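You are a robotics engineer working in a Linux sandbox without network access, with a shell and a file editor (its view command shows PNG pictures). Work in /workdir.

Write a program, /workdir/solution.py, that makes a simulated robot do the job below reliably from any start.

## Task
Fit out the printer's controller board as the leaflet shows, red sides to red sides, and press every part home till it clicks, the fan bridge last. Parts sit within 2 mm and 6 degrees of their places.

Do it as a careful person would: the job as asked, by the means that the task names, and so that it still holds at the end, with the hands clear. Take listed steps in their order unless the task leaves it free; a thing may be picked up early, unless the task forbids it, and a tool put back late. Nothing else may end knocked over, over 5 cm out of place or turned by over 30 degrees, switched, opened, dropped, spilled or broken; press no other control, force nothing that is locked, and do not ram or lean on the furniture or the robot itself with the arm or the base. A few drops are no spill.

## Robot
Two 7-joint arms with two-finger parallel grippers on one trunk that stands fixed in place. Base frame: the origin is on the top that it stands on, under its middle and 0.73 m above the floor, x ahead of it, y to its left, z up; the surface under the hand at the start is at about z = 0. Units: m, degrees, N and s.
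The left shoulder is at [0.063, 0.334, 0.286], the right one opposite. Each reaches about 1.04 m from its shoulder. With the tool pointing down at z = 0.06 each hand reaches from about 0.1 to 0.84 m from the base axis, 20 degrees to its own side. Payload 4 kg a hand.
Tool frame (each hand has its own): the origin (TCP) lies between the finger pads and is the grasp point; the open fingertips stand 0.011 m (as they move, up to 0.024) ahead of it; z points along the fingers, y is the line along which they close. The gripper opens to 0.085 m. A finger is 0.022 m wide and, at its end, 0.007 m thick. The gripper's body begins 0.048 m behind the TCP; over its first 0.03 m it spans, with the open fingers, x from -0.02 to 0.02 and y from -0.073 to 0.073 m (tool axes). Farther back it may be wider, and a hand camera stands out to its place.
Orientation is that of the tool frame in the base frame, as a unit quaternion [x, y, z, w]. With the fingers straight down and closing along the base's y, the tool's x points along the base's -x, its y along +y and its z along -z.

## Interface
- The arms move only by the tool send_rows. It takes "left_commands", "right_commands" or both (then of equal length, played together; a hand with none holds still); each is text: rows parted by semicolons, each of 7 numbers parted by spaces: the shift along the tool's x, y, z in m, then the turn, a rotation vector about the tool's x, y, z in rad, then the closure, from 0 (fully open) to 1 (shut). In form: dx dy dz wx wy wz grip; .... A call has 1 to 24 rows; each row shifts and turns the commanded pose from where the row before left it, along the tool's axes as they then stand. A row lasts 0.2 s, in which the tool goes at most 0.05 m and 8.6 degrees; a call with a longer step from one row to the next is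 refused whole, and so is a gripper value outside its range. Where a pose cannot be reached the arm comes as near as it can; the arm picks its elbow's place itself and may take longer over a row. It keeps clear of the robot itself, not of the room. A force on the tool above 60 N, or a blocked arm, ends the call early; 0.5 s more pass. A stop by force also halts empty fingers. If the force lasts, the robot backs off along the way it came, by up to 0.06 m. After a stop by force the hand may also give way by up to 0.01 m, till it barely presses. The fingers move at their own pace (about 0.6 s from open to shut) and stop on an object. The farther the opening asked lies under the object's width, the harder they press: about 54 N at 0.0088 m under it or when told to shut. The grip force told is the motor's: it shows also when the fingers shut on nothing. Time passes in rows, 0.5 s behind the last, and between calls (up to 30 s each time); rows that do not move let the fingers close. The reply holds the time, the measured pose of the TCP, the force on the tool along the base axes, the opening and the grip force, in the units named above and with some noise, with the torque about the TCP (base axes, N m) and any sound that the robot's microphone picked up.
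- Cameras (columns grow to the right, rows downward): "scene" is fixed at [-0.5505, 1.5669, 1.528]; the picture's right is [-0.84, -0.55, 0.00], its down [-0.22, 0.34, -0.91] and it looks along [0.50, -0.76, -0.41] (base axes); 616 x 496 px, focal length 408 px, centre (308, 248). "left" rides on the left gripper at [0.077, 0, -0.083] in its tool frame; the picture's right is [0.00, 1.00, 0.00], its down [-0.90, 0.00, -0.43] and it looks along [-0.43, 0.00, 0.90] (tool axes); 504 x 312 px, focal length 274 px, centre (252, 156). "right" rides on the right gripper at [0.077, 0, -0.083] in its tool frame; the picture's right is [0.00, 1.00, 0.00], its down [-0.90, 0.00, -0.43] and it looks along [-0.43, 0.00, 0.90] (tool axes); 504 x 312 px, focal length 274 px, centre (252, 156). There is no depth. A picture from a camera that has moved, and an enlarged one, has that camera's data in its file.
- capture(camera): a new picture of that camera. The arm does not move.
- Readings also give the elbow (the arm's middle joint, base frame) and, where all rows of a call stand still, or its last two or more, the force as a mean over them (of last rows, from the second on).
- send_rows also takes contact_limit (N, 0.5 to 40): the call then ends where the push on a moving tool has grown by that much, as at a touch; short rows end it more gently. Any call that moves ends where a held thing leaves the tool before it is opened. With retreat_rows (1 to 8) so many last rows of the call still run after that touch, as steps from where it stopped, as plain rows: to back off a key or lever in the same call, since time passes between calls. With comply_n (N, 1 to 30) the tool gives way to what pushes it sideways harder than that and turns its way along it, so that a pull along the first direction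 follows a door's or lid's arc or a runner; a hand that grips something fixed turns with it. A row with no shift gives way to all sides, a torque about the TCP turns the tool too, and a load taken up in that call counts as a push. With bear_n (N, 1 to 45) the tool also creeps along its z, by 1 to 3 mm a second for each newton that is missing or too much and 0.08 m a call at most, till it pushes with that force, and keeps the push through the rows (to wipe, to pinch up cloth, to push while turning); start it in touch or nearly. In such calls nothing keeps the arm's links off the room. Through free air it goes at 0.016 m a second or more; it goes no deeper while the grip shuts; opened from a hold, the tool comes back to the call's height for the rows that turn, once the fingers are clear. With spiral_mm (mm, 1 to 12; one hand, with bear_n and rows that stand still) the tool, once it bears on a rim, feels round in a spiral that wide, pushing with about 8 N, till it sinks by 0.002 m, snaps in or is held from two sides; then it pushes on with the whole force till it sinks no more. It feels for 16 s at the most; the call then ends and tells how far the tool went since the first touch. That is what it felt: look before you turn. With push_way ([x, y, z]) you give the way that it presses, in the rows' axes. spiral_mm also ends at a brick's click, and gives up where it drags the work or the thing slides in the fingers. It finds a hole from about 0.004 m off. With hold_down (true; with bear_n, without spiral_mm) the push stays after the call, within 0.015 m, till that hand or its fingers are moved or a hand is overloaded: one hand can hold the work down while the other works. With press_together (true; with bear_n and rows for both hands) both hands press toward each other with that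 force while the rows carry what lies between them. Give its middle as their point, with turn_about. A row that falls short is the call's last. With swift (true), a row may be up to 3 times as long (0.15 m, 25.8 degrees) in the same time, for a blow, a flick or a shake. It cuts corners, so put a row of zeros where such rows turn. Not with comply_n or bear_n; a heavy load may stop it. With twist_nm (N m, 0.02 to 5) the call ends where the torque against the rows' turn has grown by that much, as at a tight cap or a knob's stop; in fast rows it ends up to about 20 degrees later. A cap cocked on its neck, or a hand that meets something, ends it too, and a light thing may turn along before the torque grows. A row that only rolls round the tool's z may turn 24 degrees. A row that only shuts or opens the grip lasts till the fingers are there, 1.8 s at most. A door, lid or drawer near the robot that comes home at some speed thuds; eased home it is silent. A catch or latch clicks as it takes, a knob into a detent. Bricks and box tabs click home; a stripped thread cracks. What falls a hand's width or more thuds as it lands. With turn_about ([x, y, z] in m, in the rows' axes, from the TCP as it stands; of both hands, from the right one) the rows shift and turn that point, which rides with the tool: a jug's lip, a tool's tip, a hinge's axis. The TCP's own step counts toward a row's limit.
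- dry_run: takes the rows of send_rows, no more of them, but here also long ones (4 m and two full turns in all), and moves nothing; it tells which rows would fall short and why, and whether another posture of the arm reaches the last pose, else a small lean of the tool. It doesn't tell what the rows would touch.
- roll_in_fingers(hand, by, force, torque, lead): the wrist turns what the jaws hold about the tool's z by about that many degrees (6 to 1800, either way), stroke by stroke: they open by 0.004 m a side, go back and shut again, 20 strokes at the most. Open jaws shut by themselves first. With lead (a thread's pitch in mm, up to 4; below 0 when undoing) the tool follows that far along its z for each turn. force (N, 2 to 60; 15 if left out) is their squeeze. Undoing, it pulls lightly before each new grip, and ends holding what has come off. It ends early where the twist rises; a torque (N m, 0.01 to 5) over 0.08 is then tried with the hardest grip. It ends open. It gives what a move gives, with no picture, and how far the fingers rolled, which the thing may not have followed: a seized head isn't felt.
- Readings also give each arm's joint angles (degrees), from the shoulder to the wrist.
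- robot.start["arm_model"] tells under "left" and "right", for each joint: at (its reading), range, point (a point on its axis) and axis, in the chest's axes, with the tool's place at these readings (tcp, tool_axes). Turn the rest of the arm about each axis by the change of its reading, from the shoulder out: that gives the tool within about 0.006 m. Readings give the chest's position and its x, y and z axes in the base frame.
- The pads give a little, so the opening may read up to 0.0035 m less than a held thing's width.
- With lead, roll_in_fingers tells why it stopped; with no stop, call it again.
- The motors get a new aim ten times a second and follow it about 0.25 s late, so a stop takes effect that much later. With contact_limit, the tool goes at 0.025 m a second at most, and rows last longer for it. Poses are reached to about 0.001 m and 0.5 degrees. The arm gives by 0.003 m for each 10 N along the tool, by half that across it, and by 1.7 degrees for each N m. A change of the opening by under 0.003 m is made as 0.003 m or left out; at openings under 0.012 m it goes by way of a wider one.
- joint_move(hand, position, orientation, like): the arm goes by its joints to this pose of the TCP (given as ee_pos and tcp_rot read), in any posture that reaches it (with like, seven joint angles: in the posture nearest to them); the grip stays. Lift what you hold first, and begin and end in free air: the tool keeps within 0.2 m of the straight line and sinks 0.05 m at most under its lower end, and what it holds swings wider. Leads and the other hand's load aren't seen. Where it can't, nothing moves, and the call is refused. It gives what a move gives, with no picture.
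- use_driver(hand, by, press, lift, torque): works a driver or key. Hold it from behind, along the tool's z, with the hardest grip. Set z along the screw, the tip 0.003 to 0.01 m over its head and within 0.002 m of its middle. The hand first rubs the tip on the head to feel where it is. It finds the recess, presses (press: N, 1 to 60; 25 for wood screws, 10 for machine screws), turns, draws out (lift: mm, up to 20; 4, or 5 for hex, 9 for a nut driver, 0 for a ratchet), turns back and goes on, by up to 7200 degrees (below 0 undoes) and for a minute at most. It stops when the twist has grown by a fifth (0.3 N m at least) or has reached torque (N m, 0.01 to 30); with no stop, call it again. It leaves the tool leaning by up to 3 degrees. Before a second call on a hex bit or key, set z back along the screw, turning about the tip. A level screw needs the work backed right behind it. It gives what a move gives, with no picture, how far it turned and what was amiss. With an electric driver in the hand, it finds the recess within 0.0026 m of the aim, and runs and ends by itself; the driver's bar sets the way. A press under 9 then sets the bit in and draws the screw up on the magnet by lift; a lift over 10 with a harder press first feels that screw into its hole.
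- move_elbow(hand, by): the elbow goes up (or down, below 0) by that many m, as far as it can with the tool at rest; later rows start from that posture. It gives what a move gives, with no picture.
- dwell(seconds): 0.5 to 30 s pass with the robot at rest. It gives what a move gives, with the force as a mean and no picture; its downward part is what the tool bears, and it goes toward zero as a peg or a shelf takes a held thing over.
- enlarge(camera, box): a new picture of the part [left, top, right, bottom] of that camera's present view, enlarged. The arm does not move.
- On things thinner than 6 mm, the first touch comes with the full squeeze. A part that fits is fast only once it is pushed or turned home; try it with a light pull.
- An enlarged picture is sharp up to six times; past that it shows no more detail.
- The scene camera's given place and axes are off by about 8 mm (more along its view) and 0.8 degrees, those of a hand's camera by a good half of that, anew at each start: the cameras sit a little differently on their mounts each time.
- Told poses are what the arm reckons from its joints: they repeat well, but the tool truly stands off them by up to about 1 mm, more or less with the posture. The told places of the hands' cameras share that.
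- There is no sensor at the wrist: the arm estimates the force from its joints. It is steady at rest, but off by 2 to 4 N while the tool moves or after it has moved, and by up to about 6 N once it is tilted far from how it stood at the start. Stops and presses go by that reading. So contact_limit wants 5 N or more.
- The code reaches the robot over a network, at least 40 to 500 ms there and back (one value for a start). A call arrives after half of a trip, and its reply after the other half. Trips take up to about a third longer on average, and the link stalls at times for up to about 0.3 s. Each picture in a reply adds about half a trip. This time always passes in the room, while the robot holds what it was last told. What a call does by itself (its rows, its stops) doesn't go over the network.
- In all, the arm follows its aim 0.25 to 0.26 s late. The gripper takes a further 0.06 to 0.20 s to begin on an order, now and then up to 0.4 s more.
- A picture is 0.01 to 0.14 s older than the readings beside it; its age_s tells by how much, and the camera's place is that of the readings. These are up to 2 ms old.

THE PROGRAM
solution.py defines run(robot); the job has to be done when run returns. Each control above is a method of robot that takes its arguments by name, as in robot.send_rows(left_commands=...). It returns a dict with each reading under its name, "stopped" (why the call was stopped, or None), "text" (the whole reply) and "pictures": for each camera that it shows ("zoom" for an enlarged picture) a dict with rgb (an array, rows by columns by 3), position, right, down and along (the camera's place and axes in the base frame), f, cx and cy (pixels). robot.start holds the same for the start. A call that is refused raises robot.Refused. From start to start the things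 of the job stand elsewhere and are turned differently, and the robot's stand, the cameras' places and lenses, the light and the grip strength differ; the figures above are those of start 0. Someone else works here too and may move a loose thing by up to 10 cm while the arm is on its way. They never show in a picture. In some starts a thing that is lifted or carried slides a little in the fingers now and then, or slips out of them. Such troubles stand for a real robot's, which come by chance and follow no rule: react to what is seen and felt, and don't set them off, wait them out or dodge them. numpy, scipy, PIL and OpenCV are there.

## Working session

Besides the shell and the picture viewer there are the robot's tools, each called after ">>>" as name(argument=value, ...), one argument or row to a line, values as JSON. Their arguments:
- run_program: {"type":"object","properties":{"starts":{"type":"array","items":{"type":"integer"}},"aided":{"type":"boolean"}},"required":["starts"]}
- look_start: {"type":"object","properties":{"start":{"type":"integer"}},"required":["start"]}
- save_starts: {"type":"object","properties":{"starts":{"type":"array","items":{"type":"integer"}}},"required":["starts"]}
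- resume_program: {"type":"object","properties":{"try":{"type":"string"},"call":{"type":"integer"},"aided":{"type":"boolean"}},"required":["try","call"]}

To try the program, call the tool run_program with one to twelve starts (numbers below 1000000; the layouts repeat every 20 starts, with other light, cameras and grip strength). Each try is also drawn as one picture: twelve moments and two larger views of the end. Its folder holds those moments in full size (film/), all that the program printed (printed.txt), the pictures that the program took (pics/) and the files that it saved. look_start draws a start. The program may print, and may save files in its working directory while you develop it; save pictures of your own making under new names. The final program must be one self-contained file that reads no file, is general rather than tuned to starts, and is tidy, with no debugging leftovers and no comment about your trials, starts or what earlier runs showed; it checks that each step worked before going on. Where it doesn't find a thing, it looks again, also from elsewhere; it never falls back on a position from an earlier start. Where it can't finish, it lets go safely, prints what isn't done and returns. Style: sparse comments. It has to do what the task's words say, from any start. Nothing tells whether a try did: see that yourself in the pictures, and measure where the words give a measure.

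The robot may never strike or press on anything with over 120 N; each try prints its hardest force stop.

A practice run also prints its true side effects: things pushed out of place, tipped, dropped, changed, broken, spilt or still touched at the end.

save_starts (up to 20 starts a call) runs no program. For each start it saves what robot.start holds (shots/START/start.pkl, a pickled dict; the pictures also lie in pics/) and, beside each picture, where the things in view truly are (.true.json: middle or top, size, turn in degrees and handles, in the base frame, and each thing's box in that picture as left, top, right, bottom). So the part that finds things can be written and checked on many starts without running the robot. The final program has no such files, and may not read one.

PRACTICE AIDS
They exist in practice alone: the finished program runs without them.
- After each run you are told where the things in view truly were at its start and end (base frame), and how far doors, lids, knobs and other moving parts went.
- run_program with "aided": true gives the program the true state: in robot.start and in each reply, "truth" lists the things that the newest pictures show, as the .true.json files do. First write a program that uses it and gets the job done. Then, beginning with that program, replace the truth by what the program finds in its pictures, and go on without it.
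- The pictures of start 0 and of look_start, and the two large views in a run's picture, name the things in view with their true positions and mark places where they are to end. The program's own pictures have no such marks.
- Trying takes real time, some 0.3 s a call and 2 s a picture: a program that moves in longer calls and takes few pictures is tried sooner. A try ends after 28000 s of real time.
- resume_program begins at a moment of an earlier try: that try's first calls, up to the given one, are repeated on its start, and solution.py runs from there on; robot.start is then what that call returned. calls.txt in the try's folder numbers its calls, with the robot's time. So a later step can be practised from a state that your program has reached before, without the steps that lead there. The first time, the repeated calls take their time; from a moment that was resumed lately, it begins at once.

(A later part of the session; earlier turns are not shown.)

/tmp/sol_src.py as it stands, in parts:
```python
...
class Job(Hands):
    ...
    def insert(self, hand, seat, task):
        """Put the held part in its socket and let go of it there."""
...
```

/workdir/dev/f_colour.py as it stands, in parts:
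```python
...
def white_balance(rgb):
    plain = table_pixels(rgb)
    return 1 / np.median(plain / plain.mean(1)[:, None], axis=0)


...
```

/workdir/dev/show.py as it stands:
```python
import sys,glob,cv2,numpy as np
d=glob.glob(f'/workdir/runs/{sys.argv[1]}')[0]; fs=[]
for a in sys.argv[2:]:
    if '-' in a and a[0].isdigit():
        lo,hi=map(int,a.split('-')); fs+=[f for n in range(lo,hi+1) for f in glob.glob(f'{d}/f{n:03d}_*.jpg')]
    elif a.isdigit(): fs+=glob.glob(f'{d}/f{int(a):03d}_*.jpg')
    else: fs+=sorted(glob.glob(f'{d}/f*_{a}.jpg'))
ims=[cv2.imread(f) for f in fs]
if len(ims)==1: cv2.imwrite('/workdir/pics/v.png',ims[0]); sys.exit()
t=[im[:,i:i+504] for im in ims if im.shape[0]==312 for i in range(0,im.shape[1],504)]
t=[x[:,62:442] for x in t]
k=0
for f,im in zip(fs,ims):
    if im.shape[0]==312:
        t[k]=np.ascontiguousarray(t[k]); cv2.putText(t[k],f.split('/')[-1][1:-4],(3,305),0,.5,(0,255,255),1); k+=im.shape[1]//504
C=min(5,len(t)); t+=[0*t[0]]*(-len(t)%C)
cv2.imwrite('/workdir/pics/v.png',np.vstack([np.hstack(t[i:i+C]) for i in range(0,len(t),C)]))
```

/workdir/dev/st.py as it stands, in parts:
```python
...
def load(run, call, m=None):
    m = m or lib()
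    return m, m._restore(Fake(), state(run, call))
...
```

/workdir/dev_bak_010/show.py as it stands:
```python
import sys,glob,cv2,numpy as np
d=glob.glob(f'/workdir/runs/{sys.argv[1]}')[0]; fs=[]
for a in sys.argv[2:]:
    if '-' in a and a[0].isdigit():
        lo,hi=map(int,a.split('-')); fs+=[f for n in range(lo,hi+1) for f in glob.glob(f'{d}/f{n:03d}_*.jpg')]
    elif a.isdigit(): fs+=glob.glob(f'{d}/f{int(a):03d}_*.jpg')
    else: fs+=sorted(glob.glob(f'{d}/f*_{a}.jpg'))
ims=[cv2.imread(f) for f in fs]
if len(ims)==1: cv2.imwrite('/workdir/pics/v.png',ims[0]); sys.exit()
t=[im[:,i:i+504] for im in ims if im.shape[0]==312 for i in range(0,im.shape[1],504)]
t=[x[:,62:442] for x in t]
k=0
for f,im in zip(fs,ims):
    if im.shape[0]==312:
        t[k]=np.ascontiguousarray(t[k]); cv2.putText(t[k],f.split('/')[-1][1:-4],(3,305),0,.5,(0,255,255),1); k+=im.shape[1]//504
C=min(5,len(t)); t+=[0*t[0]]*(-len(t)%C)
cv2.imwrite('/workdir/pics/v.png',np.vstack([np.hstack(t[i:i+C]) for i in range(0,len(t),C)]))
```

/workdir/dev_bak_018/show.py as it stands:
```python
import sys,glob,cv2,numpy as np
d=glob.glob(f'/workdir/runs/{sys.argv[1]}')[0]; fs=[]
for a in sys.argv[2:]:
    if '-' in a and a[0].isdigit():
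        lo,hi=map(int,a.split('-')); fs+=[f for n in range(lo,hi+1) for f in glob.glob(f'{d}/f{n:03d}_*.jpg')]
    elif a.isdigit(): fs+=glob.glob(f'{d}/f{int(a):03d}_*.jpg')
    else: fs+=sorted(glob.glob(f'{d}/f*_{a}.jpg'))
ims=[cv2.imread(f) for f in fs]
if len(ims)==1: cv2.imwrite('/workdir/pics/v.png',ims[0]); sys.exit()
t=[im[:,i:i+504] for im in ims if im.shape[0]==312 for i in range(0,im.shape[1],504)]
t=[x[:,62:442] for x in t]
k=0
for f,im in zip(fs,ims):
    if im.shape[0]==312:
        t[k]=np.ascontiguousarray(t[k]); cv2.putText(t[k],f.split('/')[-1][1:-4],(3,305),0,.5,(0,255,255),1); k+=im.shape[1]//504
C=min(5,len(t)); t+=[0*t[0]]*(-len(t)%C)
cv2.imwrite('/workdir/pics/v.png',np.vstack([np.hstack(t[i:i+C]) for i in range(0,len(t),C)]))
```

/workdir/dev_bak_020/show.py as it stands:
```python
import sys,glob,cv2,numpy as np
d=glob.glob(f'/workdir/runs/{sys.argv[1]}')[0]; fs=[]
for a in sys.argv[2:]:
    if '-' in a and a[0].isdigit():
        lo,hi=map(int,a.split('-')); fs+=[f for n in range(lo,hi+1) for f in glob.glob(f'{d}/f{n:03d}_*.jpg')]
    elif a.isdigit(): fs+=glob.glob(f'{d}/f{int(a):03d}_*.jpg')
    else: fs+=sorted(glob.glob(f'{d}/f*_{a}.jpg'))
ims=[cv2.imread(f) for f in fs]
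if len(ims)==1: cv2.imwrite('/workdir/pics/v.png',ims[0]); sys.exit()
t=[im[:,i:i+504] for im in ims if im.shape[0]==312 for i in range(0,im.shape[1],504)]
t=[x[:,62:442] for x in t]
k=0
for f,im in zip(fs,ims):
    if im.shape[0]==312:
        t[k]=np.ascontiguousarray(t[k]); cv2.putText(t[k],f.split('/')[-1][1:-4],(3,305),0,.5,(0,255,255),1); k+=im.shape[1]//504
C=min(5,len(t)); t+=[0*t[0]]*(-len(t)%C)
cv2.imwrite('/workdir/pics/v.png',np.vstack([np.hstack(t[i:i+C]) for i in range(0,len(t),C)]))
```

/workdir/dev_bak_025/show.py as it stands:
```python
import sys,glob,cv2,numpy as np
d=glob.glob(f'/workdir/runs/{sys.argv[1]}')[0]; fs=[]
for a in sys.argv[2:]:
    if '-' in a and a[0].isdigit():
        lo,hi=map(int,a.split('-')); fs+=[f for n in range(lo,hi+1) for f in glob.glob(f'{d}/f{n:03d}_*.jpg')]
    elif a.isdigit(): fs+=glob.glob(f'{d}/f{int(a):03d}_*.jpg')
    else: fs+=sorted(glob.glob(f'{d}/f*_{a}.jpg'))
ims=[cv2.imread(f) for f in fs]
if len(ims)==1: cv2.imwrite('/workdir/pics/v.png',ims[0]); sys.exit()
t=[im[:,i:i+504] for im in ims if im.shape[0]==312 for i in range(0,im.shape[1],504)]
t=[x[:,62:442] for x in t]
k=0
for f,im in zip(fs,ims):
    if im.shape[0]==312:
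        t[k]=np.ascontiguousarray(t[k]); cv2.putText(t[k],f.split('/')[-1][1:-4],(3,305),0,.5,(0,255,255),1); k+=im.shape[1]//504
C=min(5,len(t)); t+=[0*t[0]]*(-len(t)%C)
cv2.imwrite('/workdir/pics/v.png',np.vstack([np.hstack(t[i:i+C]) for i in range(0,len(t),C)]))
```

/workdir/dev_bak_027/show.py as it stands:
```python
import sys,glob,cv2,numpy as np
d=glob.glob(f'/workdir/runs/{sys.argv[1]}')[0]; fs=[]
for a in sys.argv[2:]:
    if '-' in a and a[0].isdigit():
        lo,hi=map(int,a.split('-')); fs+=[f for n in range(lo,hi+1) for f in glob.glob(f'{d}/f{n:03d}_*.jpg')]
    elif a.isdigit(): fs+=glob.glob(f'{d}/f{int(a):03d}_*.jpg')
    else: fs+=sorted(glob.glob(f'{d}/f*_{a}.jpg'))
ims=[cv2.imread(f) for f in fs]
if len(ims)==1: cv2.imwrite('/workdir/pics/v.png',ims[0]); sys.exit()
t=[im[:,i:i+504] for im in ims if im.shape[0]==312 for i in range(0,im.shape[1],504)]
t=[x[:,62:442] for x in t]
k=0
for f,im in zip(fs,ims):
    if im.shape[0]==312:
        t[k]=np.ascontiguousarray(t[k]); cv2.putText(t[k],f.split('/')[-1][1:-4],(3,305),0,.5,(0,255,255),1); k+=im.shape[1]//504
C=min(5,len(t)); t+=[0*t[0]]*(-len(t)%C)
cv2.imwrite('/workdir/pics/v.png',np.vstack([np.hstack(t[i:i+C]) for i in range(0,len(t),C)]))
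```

View /workdir/runs/028_start33/f001_survey.jpg

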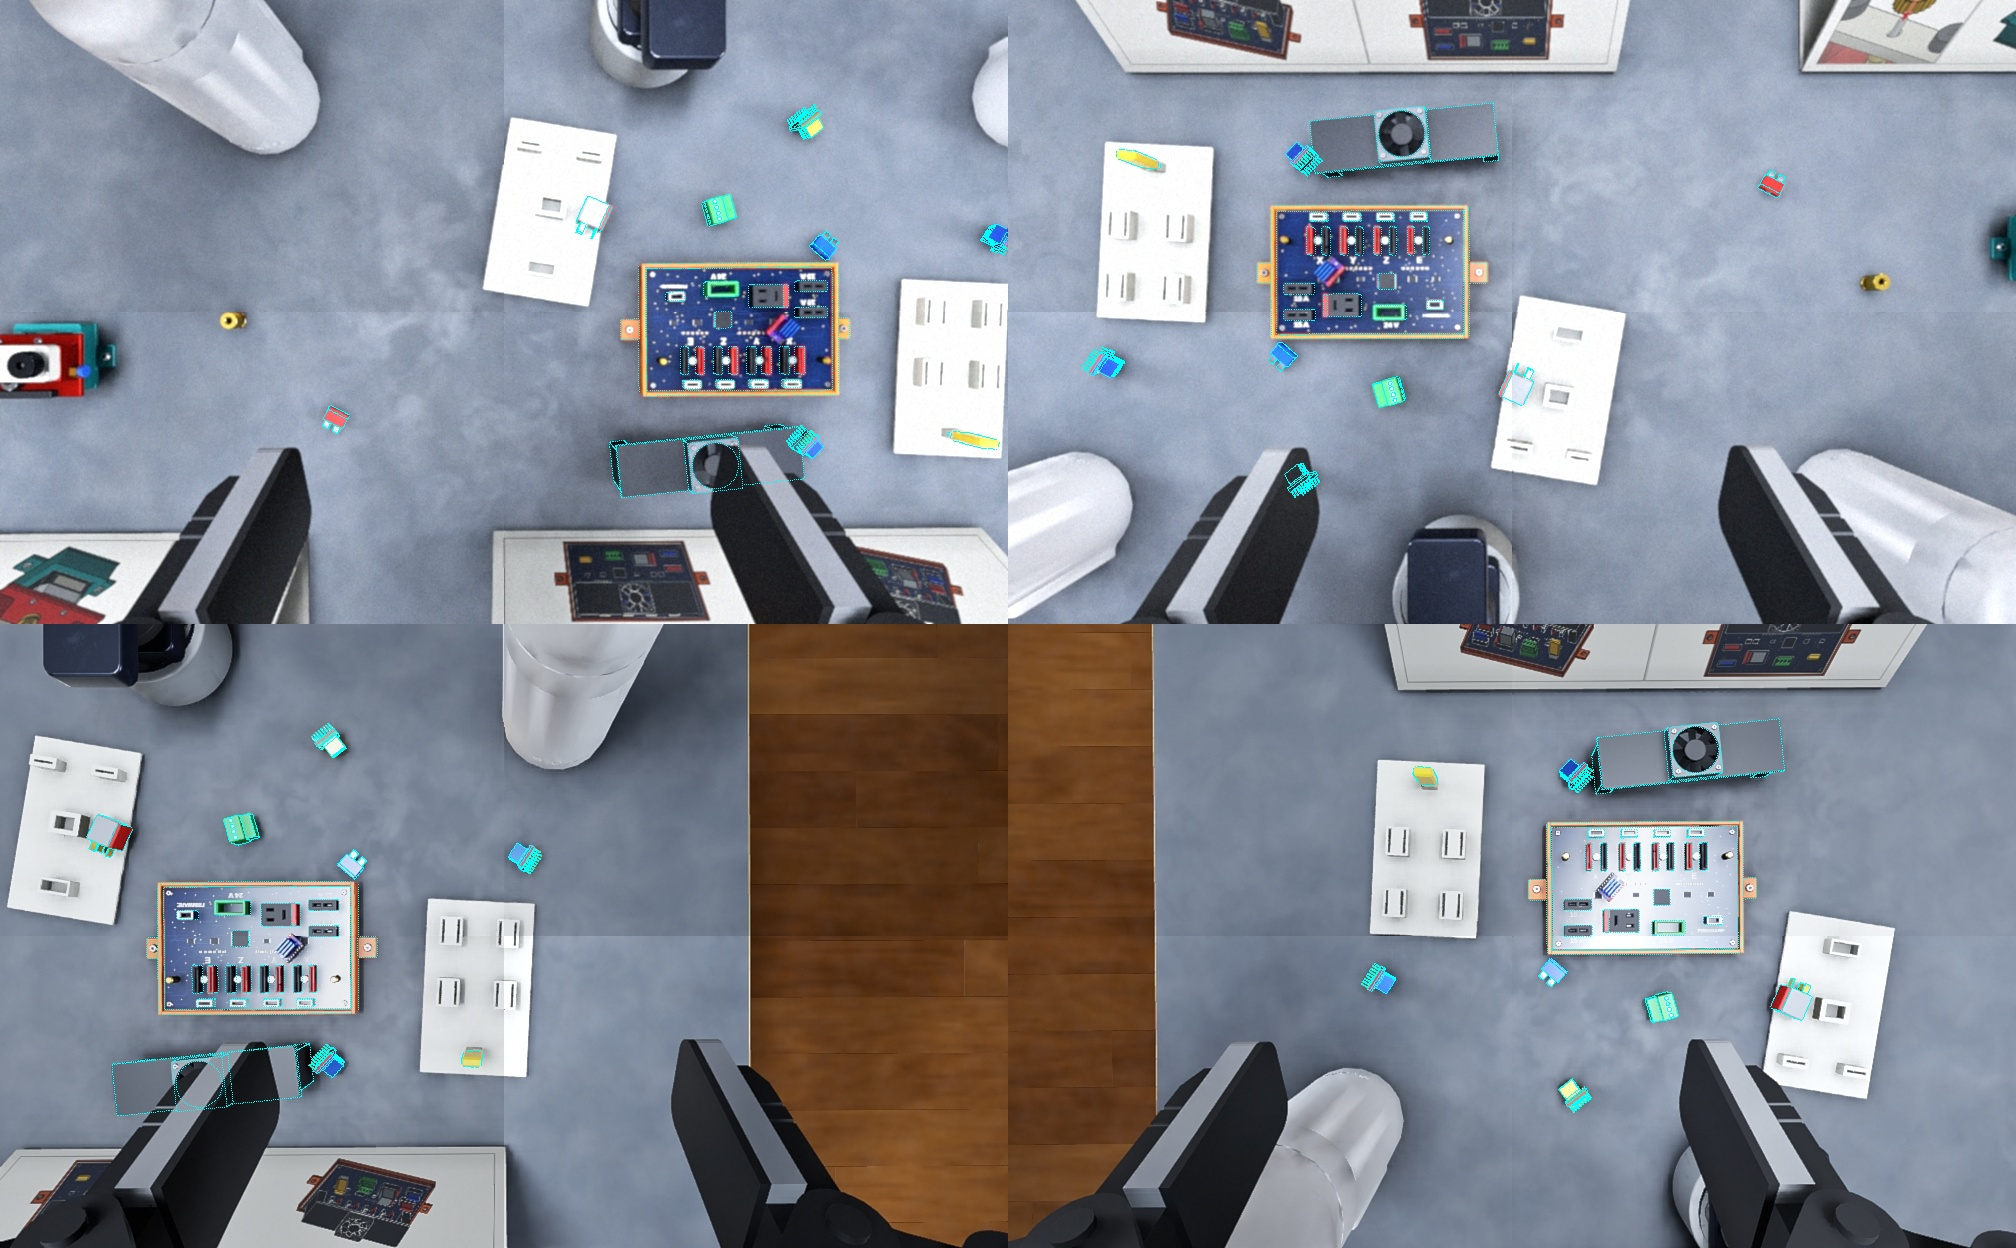

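```bash
cd /workdir; cat dev/f_colour.py dev/e_edges.py dev/b_model.py
```

```text
# ---------------------------------------------------------------- finding things by their colours

HUES = {"red": (1, 11), "orange": (26, 8), "gold": (46, 13), "green": (128, 26), "blue": (223, 16), "purple": (277, 22)}
LEVEL = np.array([1, 1, 0, 0, 0, 1])


def ramp(x, zero, one):
    return np.clip((x - zero) / (one - zero), 0, 1)


def table_pixels(rgb):
    pixels = rgb[::2, ::2].reshape(-1, 3) + 1.0
    plain = pixels[(np.ptp(pixels, axis=1) < 0.25 * pixels.max(1)) & (pixels.min(1) > 50) & (pixels.max(1) < 200)]
    return plain if len(plain) > 100 else np.full((1, 3), 150.0)


def white_balance(rgb):
    plain = table_pixels(rgb)
    return 1 / np.median(plain / plain.mean(1)[:, None], axis=0)


def memberships(rgb):
    """How well each pixel passes for each colour, allowing for glare and shade, and for the bare table."""
    top, low = rgb.max(2), rgb.min(2)
    hue = cv2.cvtColor(rgb, cv2.COLOR_RGB2HSV)[..., 0]
    vivid = ramp((top - low) / (top + 25), 0.09, 0.24)
    plain, dark, bright = 1 - vivid, ramp(top, 60, 25), ramp(low, 185, 220)
    m = {name: vivid * np.exp(-0.5 * (((hue - mean + 180) % 360 - 180) / width) ** 2) for name, (mean, width) in HUES.items()}
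    m["navy"] = np.maximum(plain, np.minimum(2 * m["blue"], 1) * ramp(top - low, 135, 95))
    for name in HUES:
        m[name] = np.maximum(np.minimum(1.3 * m[name], 1), plain * np.maximum(0.65 * bright, 0.5 * dark))
    m["white"] = plain * (0.5 * ramp(top, 50, 100) + 0.5 * ramp(top, 150, 200))
    m["grey"] = plain * (0.5 + 0.5 * ramp(top, 50, 90))
    m["black"] = np.maximum(dark, plain * (0.5 * ramp(top, 230, 170) + 0.5 * ramp(top, 110, 60)))
    m["metal"] = np.maximum(plain, 0.7)
    m["pin"] = np.maximum(m["gold"], 0.9 * plain)
    m["any"] = np.ones_like(top)
    return np.array([m[name] for name in COLOURS]), plain * (1 - bright) * (1 - 0.5 * dark)


class Scan:
    """What a view, or a window of it round a point, shows beyond the table and the things already known."""

    def __init__(self, view, things=(), point=None, half=0.03):
        self.view, self.eye, self.trust = view, view.pose[:3, 3], 1.0
        low, high, self.cell = np.zeros(2, int), view.size, 0.0016
        scale = view.f / np.linalg.norm(self.eye - (self.eye * [1, 1, 0] if point is None else point))
        if point is not None:
            low, high = (np.clip(view.project(point) + s * half * scale, 0, view.size).astype(int) for s in (-1, 1))
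            self.cell = half / 70
        self.step = max(1, int(self.cell * scale + 0.5))
        self.corner, self.size, self.cell = low, (high - low) // self.step, self.step / scale
        high = low + self.size * self.step
        small = cv2.resize(view.rgb[low[1]:high[1], low[0]:high[0]], tuple(self.size), interpolation=cv2.INTER_AREA)
        self.rgb = np.float32(small * view.gain * (150 / np.median(table_pixels(small)) if point is None else 1))
        self.member, self.known = memberships(self.rgb)
        self.rays = np.float32(view.rays((np.indices(self.size).T + 0.5) * self.step + low - 0.5))
        self.depth, self.maps = np.full(small.shape[:2], 9, np.float32), {}
        for shape, T in view.fingers + [(t.shape, t.pose) for t in things]:
            self.add(shape, T)

    def cells(self, pixels):
        return (pixels + 0.5 - self.corner) / self.step

    def add(self, shape, T):
        margin = int(np.ceil(1.1 * MM / self.cell))
        cells = self.cells(self.view.project(apply(T, shape.corners)))
        x0, y0, x1, y1 = np.clip(np.r_[cells.min(0) - margin, cells.max(0) + margin + 1], 0, np.tile(self.size, 2)).astype(int)
        if x0 == x1 or y0 == y1:
            return
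        box = np.s_[y0:y1, x0:x1]
        hits = shape.cast(apply(inv(T), self.eye), self.rays[box].reshape(-1, 3) @ T[:3, :3]).reshape(-1, y1 - y0, x1 - x0)
        colours = np.where(np.isfinite(hits.min(0)), np.array([COLOURS.index(c) for c in shape.colours])[hits.argmin(0)], -1)
        for c in np.unique(colours[colours >= 0]):
            near = cv2.dilate(np.uint8(colours == c), np.ones((2 * margin + 1,) * 2))
            self.known[box] = np.maximum(self.known[box], near * self.member[c][box])
        self.depth[box], self.maps = np.minimum(self.depth[box], hits.min(0)), {}

    def surplus(self, hue):
        return np.maximum(self.member[COLOURS.index(hue)] - np.maximum(self.known, self.member[COLOURS.index("orange")]), 0)

    def unexplained(self, point, hue):
        u, v = np.clip(self.cells(self.view.project(point)), 0, self.size - 1).astype(int)
        return cv2.GaussianBlur(self.surplus(hue), (0, 0), 3 * MM / self.cell)[v, u]

    def evidence(self, shape, blur):
        maps, done = self.maps.setdefault(blur, (np.zeros(self.member.shape, np.float32), set()))
        for c in {COLOURS.index(name) for name in shape.colours} - done:
            maps[c] = cv2.GaussianBlur(self.member[c] - np.maximum(self.known, 0.5), (0, 0), max(0.3, blur * MM / self.cell))
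            done.add(c)
        return maps

    def score(self, shape, poses, blur, count):
        """Area (mm2) in which a shape at each pose would explain the picture, less that in which it would not."""
        if len(poses) > 500:
            return np.concatenate([self.score(shape, poses[i:i + 500], blur, count) for i in range(0, len(poses), 500)])
        toward = np.einsum("nji,nj->ni", poses[:, :3, :3], self.eye - poses[:, :3, 3]) - shape.middle
        keys, which = np.unique((toward @ DIRECTIONS.T).argmax(1), return_inverse=True)
        points, colours, area = (np.array(a)[which] for a in zip(*(shape.look(k, count) for k in keys)))
        relative = inv(self.view.pose) @ poses
        Q = points @ relative[:, :3, :3].transpose(0, 2, 1) + relative[:, None, :3, 3]
        cells = self.cells(self.view.f * Q[..., :2] / np.maximum(Q[..., 2:], 0.01) + self.view.centre)
        u, v = (np.clip(cells[..., k], 0, self.size[k] - 1).astype(int) for k in (0, 1))
        seen = (np.abs(cells[..., 0] - u) < 1.5) & (np.abs(cells[..., 1] - v) < 1.5) & (Q[..., 2] < self.depth[v, u] + 0.004)
        return (self.evidence(shape, blur)[colours, v, u] * seen).sum(1) * area * self.trust


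def search(shape, poses, scans, stages, random, free=1, count=100, settle=None):
    """Hill climbing from many poses; stages are (kept, tries, mm, degrees). Gives poses and scores, the best first."""
    def rate(candidates, blur):
        return sum(scan.score(shape, candidates, blur, count) for scan in scans)

    for kept, tries, mm, degrees in stages:
        blur = 1.0 if mm > 1.5 else 0.3
        scores = rate(poses, blur)
        poses = poses[np.argsort(-scores)[:kept]]
        steps = random.normal(size=(len(poses), tries, 6)) * np.repeat([mm * MM, np.radians(degrees)], 3) * free
        steps *= np.linspace(0, 1.3, tries)[:, None] ** 0.5
        moved = np.repeat(poses[:, None], tries, 1)
        middle = moved[..., :3, :3] @ shape.middle + moved[..., :3, 3] + steps[..., :3]
        spins = Rotation.from_rotvec(steps[..., 3:].reshape(-1, 3)).as_matrix().reshape(len(poses), tries, 3, 3)
        moved[..., :3, :3] = spins @ moved[..., :3, :3]
        moved[..., :3, 3] = middle - moved[..., :3, :3] @ shape.middle
        moved = settle(moved.reshape(-1, 4, 4)) if settle else moved.reshape(-1, 4, 4)
        scores = rate(moved, blur).reshape(len(poses), tries)
        poses, scores = moved[np.arange(len(poses)) * tries + scores.argmax(1)], scores.max(1)
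    order = np.argsort(-scores)
    return poses[order], scores[order]


# ---------------------------------------------------------------- pictures and edge fitting

PICTURE, FOCAL = np.array([504.0, 312.0]), 273.9


class View:
    """One picture of a hand's camera, with the fingers that may hide things in it."""

    def __init__(self, arms, hand, picture):
        self.hand, self.mounts, self.rgb, self.f = hand, arms.mount, picture["rgb"], picture["f"]
        self.centre = np.array([picture["cx"], picture["cy"]]) - 0.5
        self.size = np.array(self.rgb.shape[1::-1])
        axes = np.array([picture[k] for k in ("right", "down", "along")]).T
        self.told = pose(picture["position"], Rotation.from_matrix(axes).as_matrix())
        self.fingers = [(finger_shape(arms.opening(h)), arms.tool(h)) for h in HANDS]
        self.gain, self.nudge = arms.gain[hand], np.zeros(6)
        self.smooth = cv2.GaussianBlur(np.sqrt(self.rgb.astype(np.float32) / 255), (0, 0), 0.9)

    @property
    def pose(self):
        return self.told @ self.mounts[self.hand]

    def project(self, points, camera=None):
        Q = apply(inv(self.pose if camera is None else camera), points)
        return self.f * Q[..., :2] / np.maximum(Q[..., 2:], 0.01) + self.centre

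    def rays(self, pixels):
        xy = (np.asarray(pixels) - self.centre) / self.f
        return np.concatenate([xy, np.ones(xy.shape[:-1] + (1,))], -1) @ self.pose[:3, :3].T

    def inside(self, pixels, border):
        return ((pixels >= border) & (pixels <= self.size - 1 - border)).all(-1)

    def hidden(self, points, others=()):
        eye, covered = self.pose[:3, 3], np.zeros(len(points), bool)
        for shape, T in [*self.fingers, *others]:
            covered |= shape.cast(apply(inv(T), eye), (points - eye) @ T[:3, :3]).min(0) < 0.997
        return covered


def find_edges(view, camera, shape, T, reach, others):
    """Model edge samples, the planes through the camera in which the picture shows them, and their weights."""
    index = shape.outline(apply(inv(T), camera[:3, 3]))
    points = apply(T, shape.points[index])
    pixels, scale = view.project(points, camera), view.f / np.maximum(apply(inv(camera), points)[:, 2], 0.01)
    along = view.project(points + 1e-4 * shape.tangents[index] @ T[:3, :3].T, camera) - pixels
    keep = view.inside(pixels, 3) & (np.linalg.norm(along, axis=1) > 0.3e-4 * scale) & ~view.hidden(points, others)
    if not keep.any():
        return index[:0], np.zeros((0, 3)), np.zeros(0), 1.0
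    index, pixels, along, scale = index[keep], pixels[keep], unit(along[keep]), np.median(scale[keep])
    across, span = along[:, ::-1] * [1, -1], int(max(3, np.ceil(2 * reach * scale)))
    steps = np.arange(-span - 1, span + 2)
    grids = [(pixels[:, None] + steps[:, None] * across[:, None] + t * along[:, None]).astype(np.float32) for t in (-1.5, 0, 1.5)]
    profile = sum(cv2.remap(view.smooth, g[..., 0], g[..., 1], cv2.INTER_LINEAR, borderMode=cv2.BORDER_REPLICATE) for g in grids) / 3
    slope, steps = np.linalg.norm(profile[:, 2:] - profile[:, :-2], axis=2), steps[2:-2]
    peaks = slope[:, 1:-1] * ((slope[:, 1:-1] >= slope[:, :-2]) & (slope[:, 1:-1] >= slope[:, 2:]))
    rows, k = np.arange(len(index)), (np.sqrt(peaks) * np.exp(-0.5 * (steps / (reach * scale + 1)) ** 2)).argmax(1)
    a, b, c = slope[rows, k], slope[rows, k + 1], slope[rows, k + 2]
    offset = steps[k] + np.clip(0.5 * (a - c) / np.minimum(a - 2 * b + c, -1e-6), -0.5, 0.5)
    found = (pixels + offset[:, None] * across - view.centre) / view.f
    planes = unit(np.c_[across, -(across * found).sum(1)])
    return index, planes, np.clip((peaks[rows, k] - 0.015) / 0.07, 0, 1), 1 / scale


def fit_edges(shape, T, views, reaches, slack=(3, 3, 3, 15, 15, 15), others=(), wander=0.6, calibrate=False):
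    """Refine a pose (slack in mm and degrees); gives it, as the first view has it, and the share of edges borne out."""
    stances = []
    for view in views:
        view.stance = next((i for i, S in enumerate(stances) if np.abs(S - view.told).max() < 0.001), len(stances))
        stances += [view.told] * (view.stance == len(stances))
    # The unknowns, six each: the shape's pose, both camera mounts, and the error of every stance.
    spread = np.r_[slack, [4, 4, 4, 0.6, 0.6, 0.6] * 2, np.tile(wander * np.repeat([1, 0.2], 3), len(stances))]
    spread = spread.reshape(-1, 6) * np.repeat([MM, np.pi / 180], 3)
    spread[1:4] *= 1 if calibrate else 1e-3
    state, support = np.zeros_like(spread), 0.0
    for view in views if calibrate else ():
        state[3 + view.stance] = view.nudge
    for reach in np.array(reaches) * MM:
        H, g, good, seen = np.diag(spread.ravel() ** -2), (state / spread ** 2).ravel(), 0.0, 1e-9
        S = T @ twist(state[0])
        for view in views:
            blocks = [0, 1 + HANDS.index(view.hand), 3 + view.stance]
            camera = view.pose @ twist(state[blocks[1]] + state[blocks[2]])
            index, planes, weight, pixel = find_edges(view, camera, shape, S, reach, others)
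            relative, local = inv(camera) @ S, shape.points[index]
            points, normals = apply(relative, local), planes @ relative[:3, :3]
            miss, own = (points * planes).sum(1), -np.c_[planes, np.cross(points, planes)]
            J = np.c_[normals @ twist(state[0])[:3, :3].T, np.cross(local, normals), own, own]
            good, seen = good + weight @ np.exp(-0.5 * (miss / (0.15 * MM + 0.5 * pixel)) ** 2), seen + len(index)
            weight = weight / (1 + (miss / (0.4 * reach + 0.4 * pixel)) ** 2) / (0.3 * MM + 1.5 * pixel + 0.5 * reach) ** 2
            columns = (6 * np.array(blocks)[:, None] + np.arange(6)).ravel()
            H[np.ix_(columns, columns)] += J.T @ (J * weight[:, None])
            g[columns] += J.T @ (weight * miss)
        state, support = state - np.linalg.solve(H, g).reshape(-1, 6), good / seen
    if calibrate:
        for hand, change in zip(HANDS, state[1:3]):
            views[0].mounts[hand] = views[0].mounts[hand] @ twist(change)
    return T @ twist(state[0]), support

# ---------------------------------------------------------------- shapes made of boxes

CORNERS = np.array(list(itertools.product((-1, 1), repeat=3)), float)

COLOURS = ("red", "orange", "gold", "green", "blue", "purple", "white", "grey", "black", "metal", "pin", "navy", "any")
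DIRECTIONS = np.array([turn(UP, 137.508 * i) @ [np.sqrt(1 - z * z), 0, z] for i, z in enumerate(np.linspace(-0.995, 0.995, 200))])


class Shape:
    """Boxes in mm as (colour, x0, x1, y0, y1, z0, z1, chamfer); rings (x, y, z, radius, *normal) are drawn on faces."""

    def __init__(self, boxes, spacing=1.0, blank=(), rings=()):
        self.colours = [b[0] for b in boxes]
        table = np.array([b[1:] for b in boxes], float) * MM
        self.lo, self.hi, self.chamfer = table[:, 0:6:2], table[:, 1:6:2], table[:, 6]
        self.corners = ((self.lo + self.hi)[:, None] / 2 + (self.hi - self.lo)[:, None] / 2 * CORNERS).reshape(-1, 3)
        self.middle = (self.lo.min(0) + self.hi.max(0)) / 2
        self.radius = np.linalg.norm(self.corners - self.middle, axis=1).max()
        samples = [s for i in range(len(boxes)) if self.colours[i] not in ("any", *blank) for s in self.edges(i, spacing * MM)]
        samples += [self.ring(np.array(r[:3]) * MM, r[3] * MM, np.array(r[4:]), spacing * MM) for r in rings]
        self.looks = {}
        if samples:
            self.points, self.tangents, self.first, self.second, self.owner, self.sharp = map(np.concatenate, zip(*samples))

    def edges(self, i, spacing):
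        lo, hi, c, axes = self.lo[i], self.hi[i], self.chamfer[i], np.eye(3)
        for k, sa, sb in itertools.product(range(3), (-1, 1), (-1, 1)):
            a, b = (k + 1) % 3, (k + 2) % 3
            length = hi[k] - lo[k] - 2 * c
            n = int(length / spacing + 0.3)
            if n < 1:
                continue
            X = np.empty((n, 3))
            X[:, k] = lo[k] + c + (np.arange(n) + 0.5) / n * length
            X[:, a], X[:, b] = (hi if sa > 0 else lo)[a], (hi if sb > 0 else lo)[b]
            na, nb = sa * axes[a], sb * axes[b]
            lines = [(X - c * nb, na, unit(na + nb)), (X - c * na, nb, unit(na + nb))] if c else [(X, na, nb)]
            for P, n1, n2 in lines:
                yield (P, *(np.tile(v, (n, 1)) for v in (axes[k], n1, n2)), np.full(n, i), np.full(n, c == 0))

    def ring(self, centre, radius, normal, spacing):
        a = np.arange(0, 2 * np.pi, spacing / radius)[:, None]
        out, normals = np.cos(a) * np.roll(normal, 1) + np.sin(a) * np.roll(normal, 2), np.tile(normal, (len(a), 1))
        return centre + radius * out, np.cross(normal, out), normals, normals, np.zeros(len(a), int), np.ones(len(a), bool)

    def cast(self, origin, rays):
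        """Ray parameter at which each ray enters each box, inf for a miss."""
        if len(rays) > 20000:
            return np.hstack([self.cast(origin, rays[i:i + 20000]) for i in range(0, len(rays), 20000)])
        step = 1 / np.where(np.abs(rays) < 1e-9, 1e-9, rays).astype(np.float32)
        lo, hi = (self.lo - origin).astype(np.float32), (self.hi - origin).astype(np.float32)
        near, far = np.float32(0), np.float32(np.inf)
        for k in range(3):
            a, b = lo[:, k, None] * step[:, k], hi[:, k, None] * step[:, k]
            near, far = np.maximum(near, np.minimum(a, b)), np.minimum(far, np.maximum(a, b))
        return np.where(near < far, near, np.inf)

    def outline(self, eye):
        """Indices of the edge samples that can be seen from a point."""
        rays = self.points - eye
        front1, front2 = (rays * self.first).sum(1) < 0, (rays * self.second).sum(1) < 0
        index = np.flatnonzero((front1 != front2) | (front1 & self.sharp))
        hits = self.cast(eye, rays[index])
        hits[self.owner[index], np.arange(len(index))] = np.inf
        return index[hits.min(0) > 1 - 0.15 * MM / np.linalg.norm(rays[index], axis=1)]

    def look(self, k, count):
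        """Surface points seen from the k-th direction, their colours, and the area (mm2) that each stands for."""
        if (k, count) not in self.looks:
            d = DIRECTIONS[k]
            u = unit(np.cross(d, (0.3, 0.5, 0.8)))
            axes = np.array([u, np.cross(d, u)])
            flat = (self.corners - self.middle) @ axes.T
            grid = np.arange(4 * count)[:, None] * [0.754878, 0.569840] % 1 * np.ptp(flat, axis=0) + flat.min(0)
            eye, rays = self.middle + d, grid @ axes - d
            hits = self.cast(eye, rays)
            colours = np.array([COLOURS.index(c) for c in self.colours])[hits.argmin(0)]
            seen = np.flatnonzero(np.isfinite(hits.min(0)) & (colours != COLOURS.index("any")))
            some = np.resize(seen, count)
            area = np.prod(np.ptp(flat, axis=0) / MM) * len(seen) / len(grid) / count
            self.looks[k, count] = eye + np.minimum(hits.min(0)[some, None], 2) * rays[some], colours[some], area
        return self.looks[k, count]

    def distance(self, points):
        d = np.maximum(self.lo[:, None] - points, points - self.hi[:, None])
        return (np.linalg.norm(np.maximum(d, 0), axis=2) + np.minimum(d.max(2), 0)).min(0)
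```

```bash
cd /workdir; ls shots | sort -n | tr '\n' ' '; cat > /tmp/wb.py <<'E'
import sys, glob, pickle, numpy as np, cv2
sys.path.insert(0,'/workdir/dev'); import st
m=st.lib()
for d in sorted(glob.glob('/workdir/shots/*'), key=lambda s:int(s.split('/')[-1])):
    s=pickle.load(open(d+'/start.pkl','rb'))
    print(d.split('/')[-1], *[(m.white_balance(s['pictures'][h]['rgb']).round(2), np.median(s['pictures'][h]['rgb'].reshape(-1,3),0).astype(int)) for h in ('left','right')])
E
python3 /tmp/wb.py | sed 's/array//g'
```

```text
0 1 2 3 4 5 6 7 8 9 10 11 12 13 14 15 16 17 18 19 0 (([1.03, 1.  , 0.96]), ([116,  94,  95])) (([1.01, 1.  , 0.98]), ([129, 129, 132]))
1 (([1.06, 1.01, 0.93]), ([126, 120, 129])) (([1.03, 1.01, 0.96]), ([122, 121, 127]))
2 (([1.09, 1.02, 0.91]), ([119,  88,  86])) (([1.05, 1.02, 0.93]), ([118, 121, 132]))
3 (([1.06, 1.01, 0.94]), ([124, 111, 120])) (([1.03, 1.  , 0.96]), ([115, 117, 121]))
4 (([1.01, 0.99, 1.  ]), ([155, 109,  56])) (([0.96, 1.  , 1.05]), ([142, 134, 127]))
5 (([1.05, 1.  , 0.95]), ([135,  95,  54])) (([1.02, 1.  , 0.98]), ([150, 150, 149]))
6 (([1.1 , 0.99, 0.92]), ([153, 134, 138])) (([1.02, 1.01, 0.97]), ([144, 146, 152]))
7 (([0.99, 1.  , 1.01]), ([168, 116,  75])) (([0.97, 1.01, 1.02]), ([143, 138, 135]))
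8 (([1.05, 1.01, 0.94]), ([143, 105,  92])) (([1.02, 1.01, 0.98]), ([131, 131, 134]))
9 (([1.04, 1.  , 0.96]), ([143, 126, 131])) (([1.02, 1.  , 0.98]), ([84, 86, 90]))
10 (([0.99, 1.02, 0.99]), ([135,  97,  64])) (([1.02, 1.01, 0.97]), ([114, 111, 118]))
11 (([0.98, 1.  , 1.02]), ([179, 126,  80])) (([0.99, 1.  , 1.01]), ([152, 149, 147]))
12 (([1.04, 1.01, 0.95]), ([123,  89,  57])) (([1.03, 1.01, 0.96]), ([110, 112, 119]))
13 (([0.95, 1.01, 1.04]), ([110,  90,  86])) (([0.96, 1.  , 1.04]), ([120, 115, 111]))
14 (([0.96, 1.01, 1.04]), ([188, 176, 169])) (([1.04, 1.  , 0.96]), ([143, 146, 152]))
15 (([1.14, 1.01, 0.89]), ([123, 102, 111])) (([1.03, 1.02, 0.95]), ([115, 116, 124]))
16 (([1.1 , 1.02, 0.9 ]), ([ 97,  95, 107])) (([1.1 , 1.02, 0.91]), ([120, 128, 143]))
17 (([1.04, 1.01, 0.95]), ([138, 103,  93])) (([1.07, 1.  , 0.94]), ([128, 133, 139]))
18 (([1.02, 1.01, 0.97]), ([136,  96,  86])) (([1., 1., 1.]), ([139, 142, 146]))
19 (([1.01, 1.  , 1.  ]), ([137, 119, 118])) (([0.97, 1.  , 1.02]), ([158, 152, 148]))
```

>>> save_starts(
  starts=[20,21,22,23,24,25,26,27,28,29,30,31,32,33,34,35,36,37,38,39],
)

```text
shots/20: start.pkl, pics/000_scene.true.json, pics/000_right.true.json, pics/000_left.true.json
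shots/21: start.pkl, pics/000_scene.true.json, pics/000_right.true.json, pics/000_left.true.json
shots/22: start.pkl, pics/000_scene.true.json, pics/000_right.true.json, pics/000_left.true.json
shots/23: start.pkl, pics/000_scene.true.json, pics/000_right.true.json, pics/000_left.true.json
shots/24: start.pkl, pics/000_scene.true.json, pics/000_right.true.json, pics/000_left.true.json
shots/25: start.pkl, pics/000_scene.true.json, pics/000_right.true.json, pics/000_left.true.json
shots/26: start.pkl, pics/000_scene.true.json, pics/000_right.true.json, pics/000_left.true.json
shots/27: start.pkl, pics/000_scene.true.json, pics/000_right.true.json, pics/000_left.true.json
shots/28: start.pkl, pics/000_scene.true.json, pics/000_right.true.json, pics/000_left.true.json
shots/29: start.pkl, pics/000_scene.true.json, pics/000_right.true.json, pics/000_left.true.json
shots/30: start.pkl, pics/000_scene.true.json, pics/000_right.true.json, pics/000_left.true.json
shots/31: start.pkl, pics/000_scene.true.json, pics/000_right.true.json, pics/000_left.true.json
shots/32: start.pkl, pics/000_scene.true.json, pics/000_right.true.json, pics/000_left.true.json
shots/33: start.pkl, pics/000_scene.true.json, pics/000_right.true.json, pics/000_left.true.json
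shots/34: start.pkl, pics/000_scene.true.json, pics/000_right.true.json, pics/000_left.true.json
shots/35: start.pkl, pics/000_scene.true.json, pics/000_right.true.json, pics/000_left.true.json
shots/36: start.pkl, pics/000_scene.true.json, pics/000_right.true.json, pics/000_left.true.json
shots/37: start.pkl, pics/000_scene.true.json, pics/000_right.true.json, pics/000_left.true.json
shots/38: start.pkl, pics/000_scene.true.json, pics/000_right.true.json, pics/000_left.true.json
shots/39: start.pkl, pics/000_scene.true.json, pics/000_right.true.json, pics/000_left.true.json
```

```bash
cd /workdir; python3 /tmp/wb.py | sed 's/array//g' | tail -20; python3 - <<'E'
import pickle, numpy as np, cv2
ims=[]
for i in range(40):
    s=pickle.load(open(f'/workdir/shots/{i}/start.pkl','rb'))
    im=cv2.resize(s['pictures']['right']['rgb'][:,:,::-1],(252,156),interpolation=cv2.INTER_AREA).copy()
    cv2.putText(im,str(i),(3,14),0,.5,(0,255,255),1); ims.append(im)
cv2.imwrite('/workdir/pics/v.png',np.vstack([np.hstack(ims[k:k+8]) for k in range(0,40,8)]))
E
```

```text
20 (([1.08, 1.  , 0.94]), ([155, 118,  73])) (([1.  , 1.02, 0.98]), ([143, 141, 146]))
21 (([1.02, 1.02, 0.96]), ([125, 109, 116])) (([1.05, 1.02, 0.94]), ([144, 148, 158]))
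22 (([1.06, 1.  , 0.95]), ([133,  91,  51])) (([0.98, 0.99, 1.03]), ([114, 118, 122]))
23 (([1.11, 1.01, 0.9 ]), ([ 91,  95, 111])) (([1.03, 1.03, 0.95]), ([134, 133, 144]))
24 (([0.92, 1.01, 1.08]), ([153, 102,  58])) (([0.97, 0.98, 1.06]), ([143, 136, 124]))
25 (([0.99, 1.  , 1.01]), ([133,  91,  52])) (([1.01, 1.  , 0.99]), ([129, 129, 130]))
26 (([1.02, 1.  , 0.97]), ([128, 115, 116])) (([1.02, 1.02, 0.96]), ([162, 162, 170]))
27 (([0.98, 1.  , 1.03]), ([124,  98,  90])) (([1., 1., 1.]), ([145, 144, 143]))
28 (([1.1 , 1.02, 0.9 ]), ([133, 131, 149])) (([1.1 , 1.03, 0.9 ]), ([161, 172, 195]))
29 (([0.96, 1.  , 1.04]), ([144,  97,  57])) (([1.01, 0.99, 1.  ]), ([109, 109, 108]))
30 (([1.01, 1.02, 0.97]), ([135,  93,  51])) (([1.08, 1.01, 0.92]), ([ 95, 100, 112]))
31 (([1.07, 1.  , 0.94]), ([132,  98,  85])) (([1.06, 1.  , 0.95]), ([116, 121, 130]))
32 (([1.01, 1.02, 0.97]), ([136,  92,  69])) (([1.02, 1.01, 0.97]), ([112, 113, 117]))
33 (([1.11, 1.02, 0.9 ]), ([116, 121, 137])) (([1.1 , 1.02, 0.9 ]), ([128, 137, 154]))
34 (([0.99, 1.01, 1.  ]), ([132, 130, 138])) (([1.04, 1.02, 0.95]), ([150, 152, 162]))
35 (([1.  , 1.03, 0.97]), ([123,  83,  66])) (([1.02, 1.02, 0.95]), ([114, 113, 121]))
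36 (([1.03, 1.01, 0.97]), ([113,  94,  94])) (([1.01, 1.  , 0.99]), ([112, 111, 113]))
37 (([0.97, 0.99, 1.03]), ([112,  89,  82])) (([0.96, 0.99, 1.05]), ([115, 111, 105]))
38 (([0.98, 0.99, 1.03]), ([114,  77,  62])) (([0.97, 0.99, 1.05]), ([134, 134, 130]))
39 (([1.06, 1.  , 0.95]), ([117,  97,  96])) (([0.98, 1.  , 1.02]), ([127, 125, 122]))
```

View /workdir/pics/v.png

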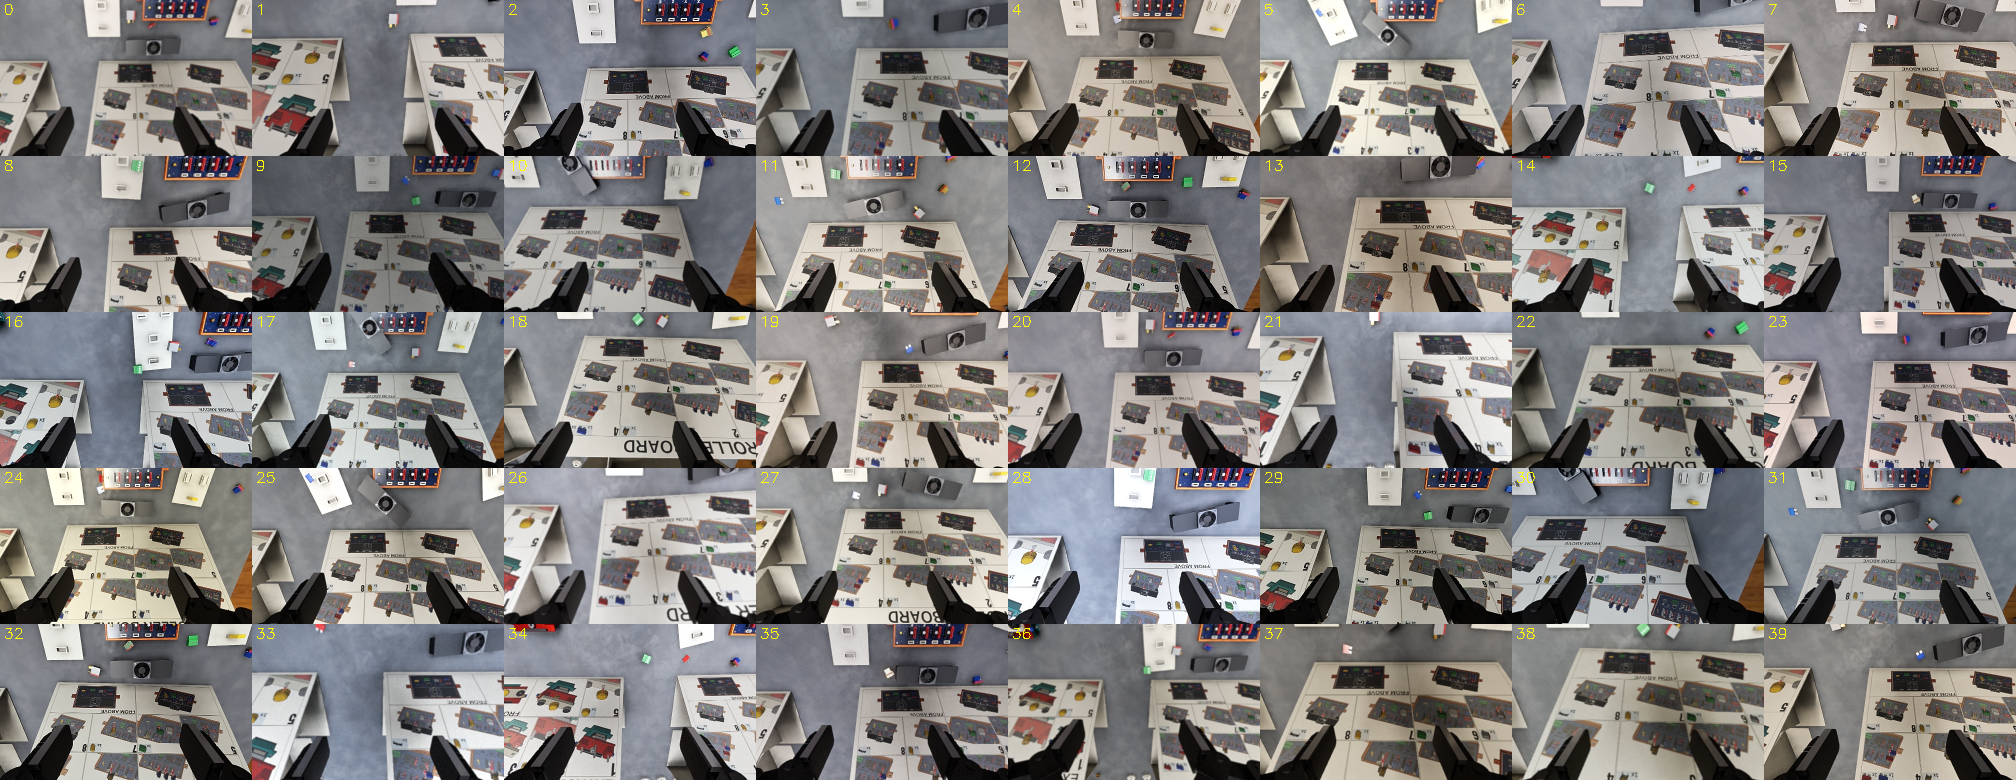

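```bash
cd /workdir; sed -n 4,16p runs/028_start39/log.txt | cut -c1-700; sed -n 125,135p runs/028_start39/log.txt | cut -c1-300; sed -n 175,193p runs/028_start39/log.txt | cut -c1-300; python3 dev/show.py 028_start39 29-33
```

```text
[68 147s] holder 18498.465 [ 0.196 -0.26   0.   ]
[117 209s] spot [0.323 0.17  0.021] gold [0.91 0.91 0.94] stick 0.9599 120.9042
[117 209s] spot [0.409 0.178 0.005] blue [0.98 0.73 1.  ] blue driver 0.7176 102.7268
[117 209s] spot [ 0.181 -0.296  0.013] green [1.   1.   0.99] plug 0.8761 205.8179
[117 209s] spot [ 0.401 -0.1    0.005] blue [0.99 0.98 0.97] blue fuse 0.8898 131.8217
[117 209s] spot [ 0.269 -0.098  0.013] red [0.27 0.97 0.95 0.96] red fuse 0.8762 95.7961
[117 209s] spot [0.115 0.074 0.013] blue [0.91 0.95 0.74] blue driver 0.7389 92.9473
[117 209s] spot [0.149 0.118 0.005] gold [0.01 0.06 0.97 0.98] gold driver 0.6822 106.1425
[117 209s] spot [0.265 0.256 0.013] blue [0.86 0.88 0.76] blue driver 0.791 68.2351
[117 209s] spot [ 0.321 -0.312  0.005] red [0.59 0.64 0.58] relay 0.864 213.4719
[117 209s] spot [ 0.225 -0.04   0.005] blue [0.   0.   0.45 0.69] blue fuse 0.6711 8.8058
[117 209s] #1 survey [('leaflet', [549, -26, 107], 20), ('holder', [267, 163, 8], 0), ('holder', [197, -259, 8], 0), ('bridge', [372, 4, 21], 0), ('relay', [330, -306, 7], 90), ('plug', [182, -301, 11], 90), ('stick', [323, 170, 25], 0), ('blue fuse', [399, -103, 1], 86), ('red fuse', [268, -94, 13], 86), ('blue driver', [415, 179, 7], 107), ('blue driver', [118, 68, 7], 103), ('gold driver', [146, 119, 7], 104), ('blue driver', [265, 250, 7], 103)]
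[123 233s] #2 inspect blue driver 0.78 change [-0.391 -0.372 -0.682 -0.109  0.13  -0.08 ]
[409 778s] #28 seated blue driver 0.83 change [ 0.199  0.268 -0.004  0.311 -0.292  0.293]
[421 808s] #29 inspect red fuse 0.89 change [-0.03   1.577 -0.141  0.844 -0.132 -0.071]
[421 808s] aside red fuse [ 0.267 -0.094  0.015] 19.7779 right 0.0124 0.0215 15.7128
[425 821s] #30 pick red fuse 0.14 change [-0.1    0.176  0.063  0.098 -0.059 -0.327]
[426 823s] TROUBLE the red fuse has moved
[433 836s] #31 inspect red fuse 0.9 change [   2.762  -14.775   24.836 -160.002   -5.711  -23.048]
[433 836s] TROUBLE the red fuse cannot be got at
[439 866s] #32 inspect red fuse 1.0 change [-0.128  0.08   0.237  0.974 -0.223  0.018]
[439 866s] TROUBLE the red fuse cannot be got at
[445 895s] #33 inspect red fuse 1.0 change [-0.168  0.025 -0.003  0.695  0.164  0.009]
[445 895s] TROUBLE the red fuse cannot be got at
[565 1513s] TROUBLE the red fuse cannot be got at
[573 1554s] #54 inspect blue fuse 0.88 change [  -0.472   -1.283   -0.234   -0.208   -1.197 -179.933]
[579 1567s] #55 inspect bridge 0.72 change [ 0.021 -0.541  0.533 -0.055 -0.149  0.106]
[579 1567s] aside bridge [0.373 0.004 0.022] 0.2608 right 0.04 0.049 0.2703
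[583 1575s] #56 pick bridge 0.8 change [ 0.275 -0.052 -0.215  0.023 -0.062  0.   ]
[588 1583s] touched right False 0.0 0.0324
[589 1585s] grip right 0.04 0.04 54.1 [-0.089 -0.01  -0.333]
[592 1588s] #57 held bridge 0.64 change [-0.142  0.031  0.236 -0.008  0.156  0.142]
[593 1598s] lay bridge right [0.373 0.004 0.022]
[605 1621s] #58 inspect blue fuse 0.88 change [ 0.111 -1.273  0.006 -6.376  1.131 -0.629]
[611 1633s] #59 inspect bridge 0.74 change [-0.482  0.203 -0.914 -0.262  0.252 -0.624]
[611 1633s] aside bridge [0.373 0.003 0.022] 0.2502 right 0.04 0.049 0.2737
[615 1639s] #60 pick bridge 0.84 change [-0.079 -0.13   0.373  0.011  0.004  0.   ]
[620 1648s] touched right False 0.0 -0.2385
[621 1649s] grip right 0.04 0.04 54.6 [0.486 0.103 0.039]
[624 1652s] #61 held bridge 0.62 change [ 0.19   0.094 -0.28   0.148 -0.012  0.057]
[625 1662s] lay bridge right [0.375 0.083 0.022]
[640 1698s] #62 inspect blue fuse 0.89 change [ 0.261 -0.354  0.425 -3.97   1.327 -1.129]
[640 1698s] plan blue fuse [ 0.399 -0.102  0.003] 8.0 right 0.0182 0.0272 2.077 True
```

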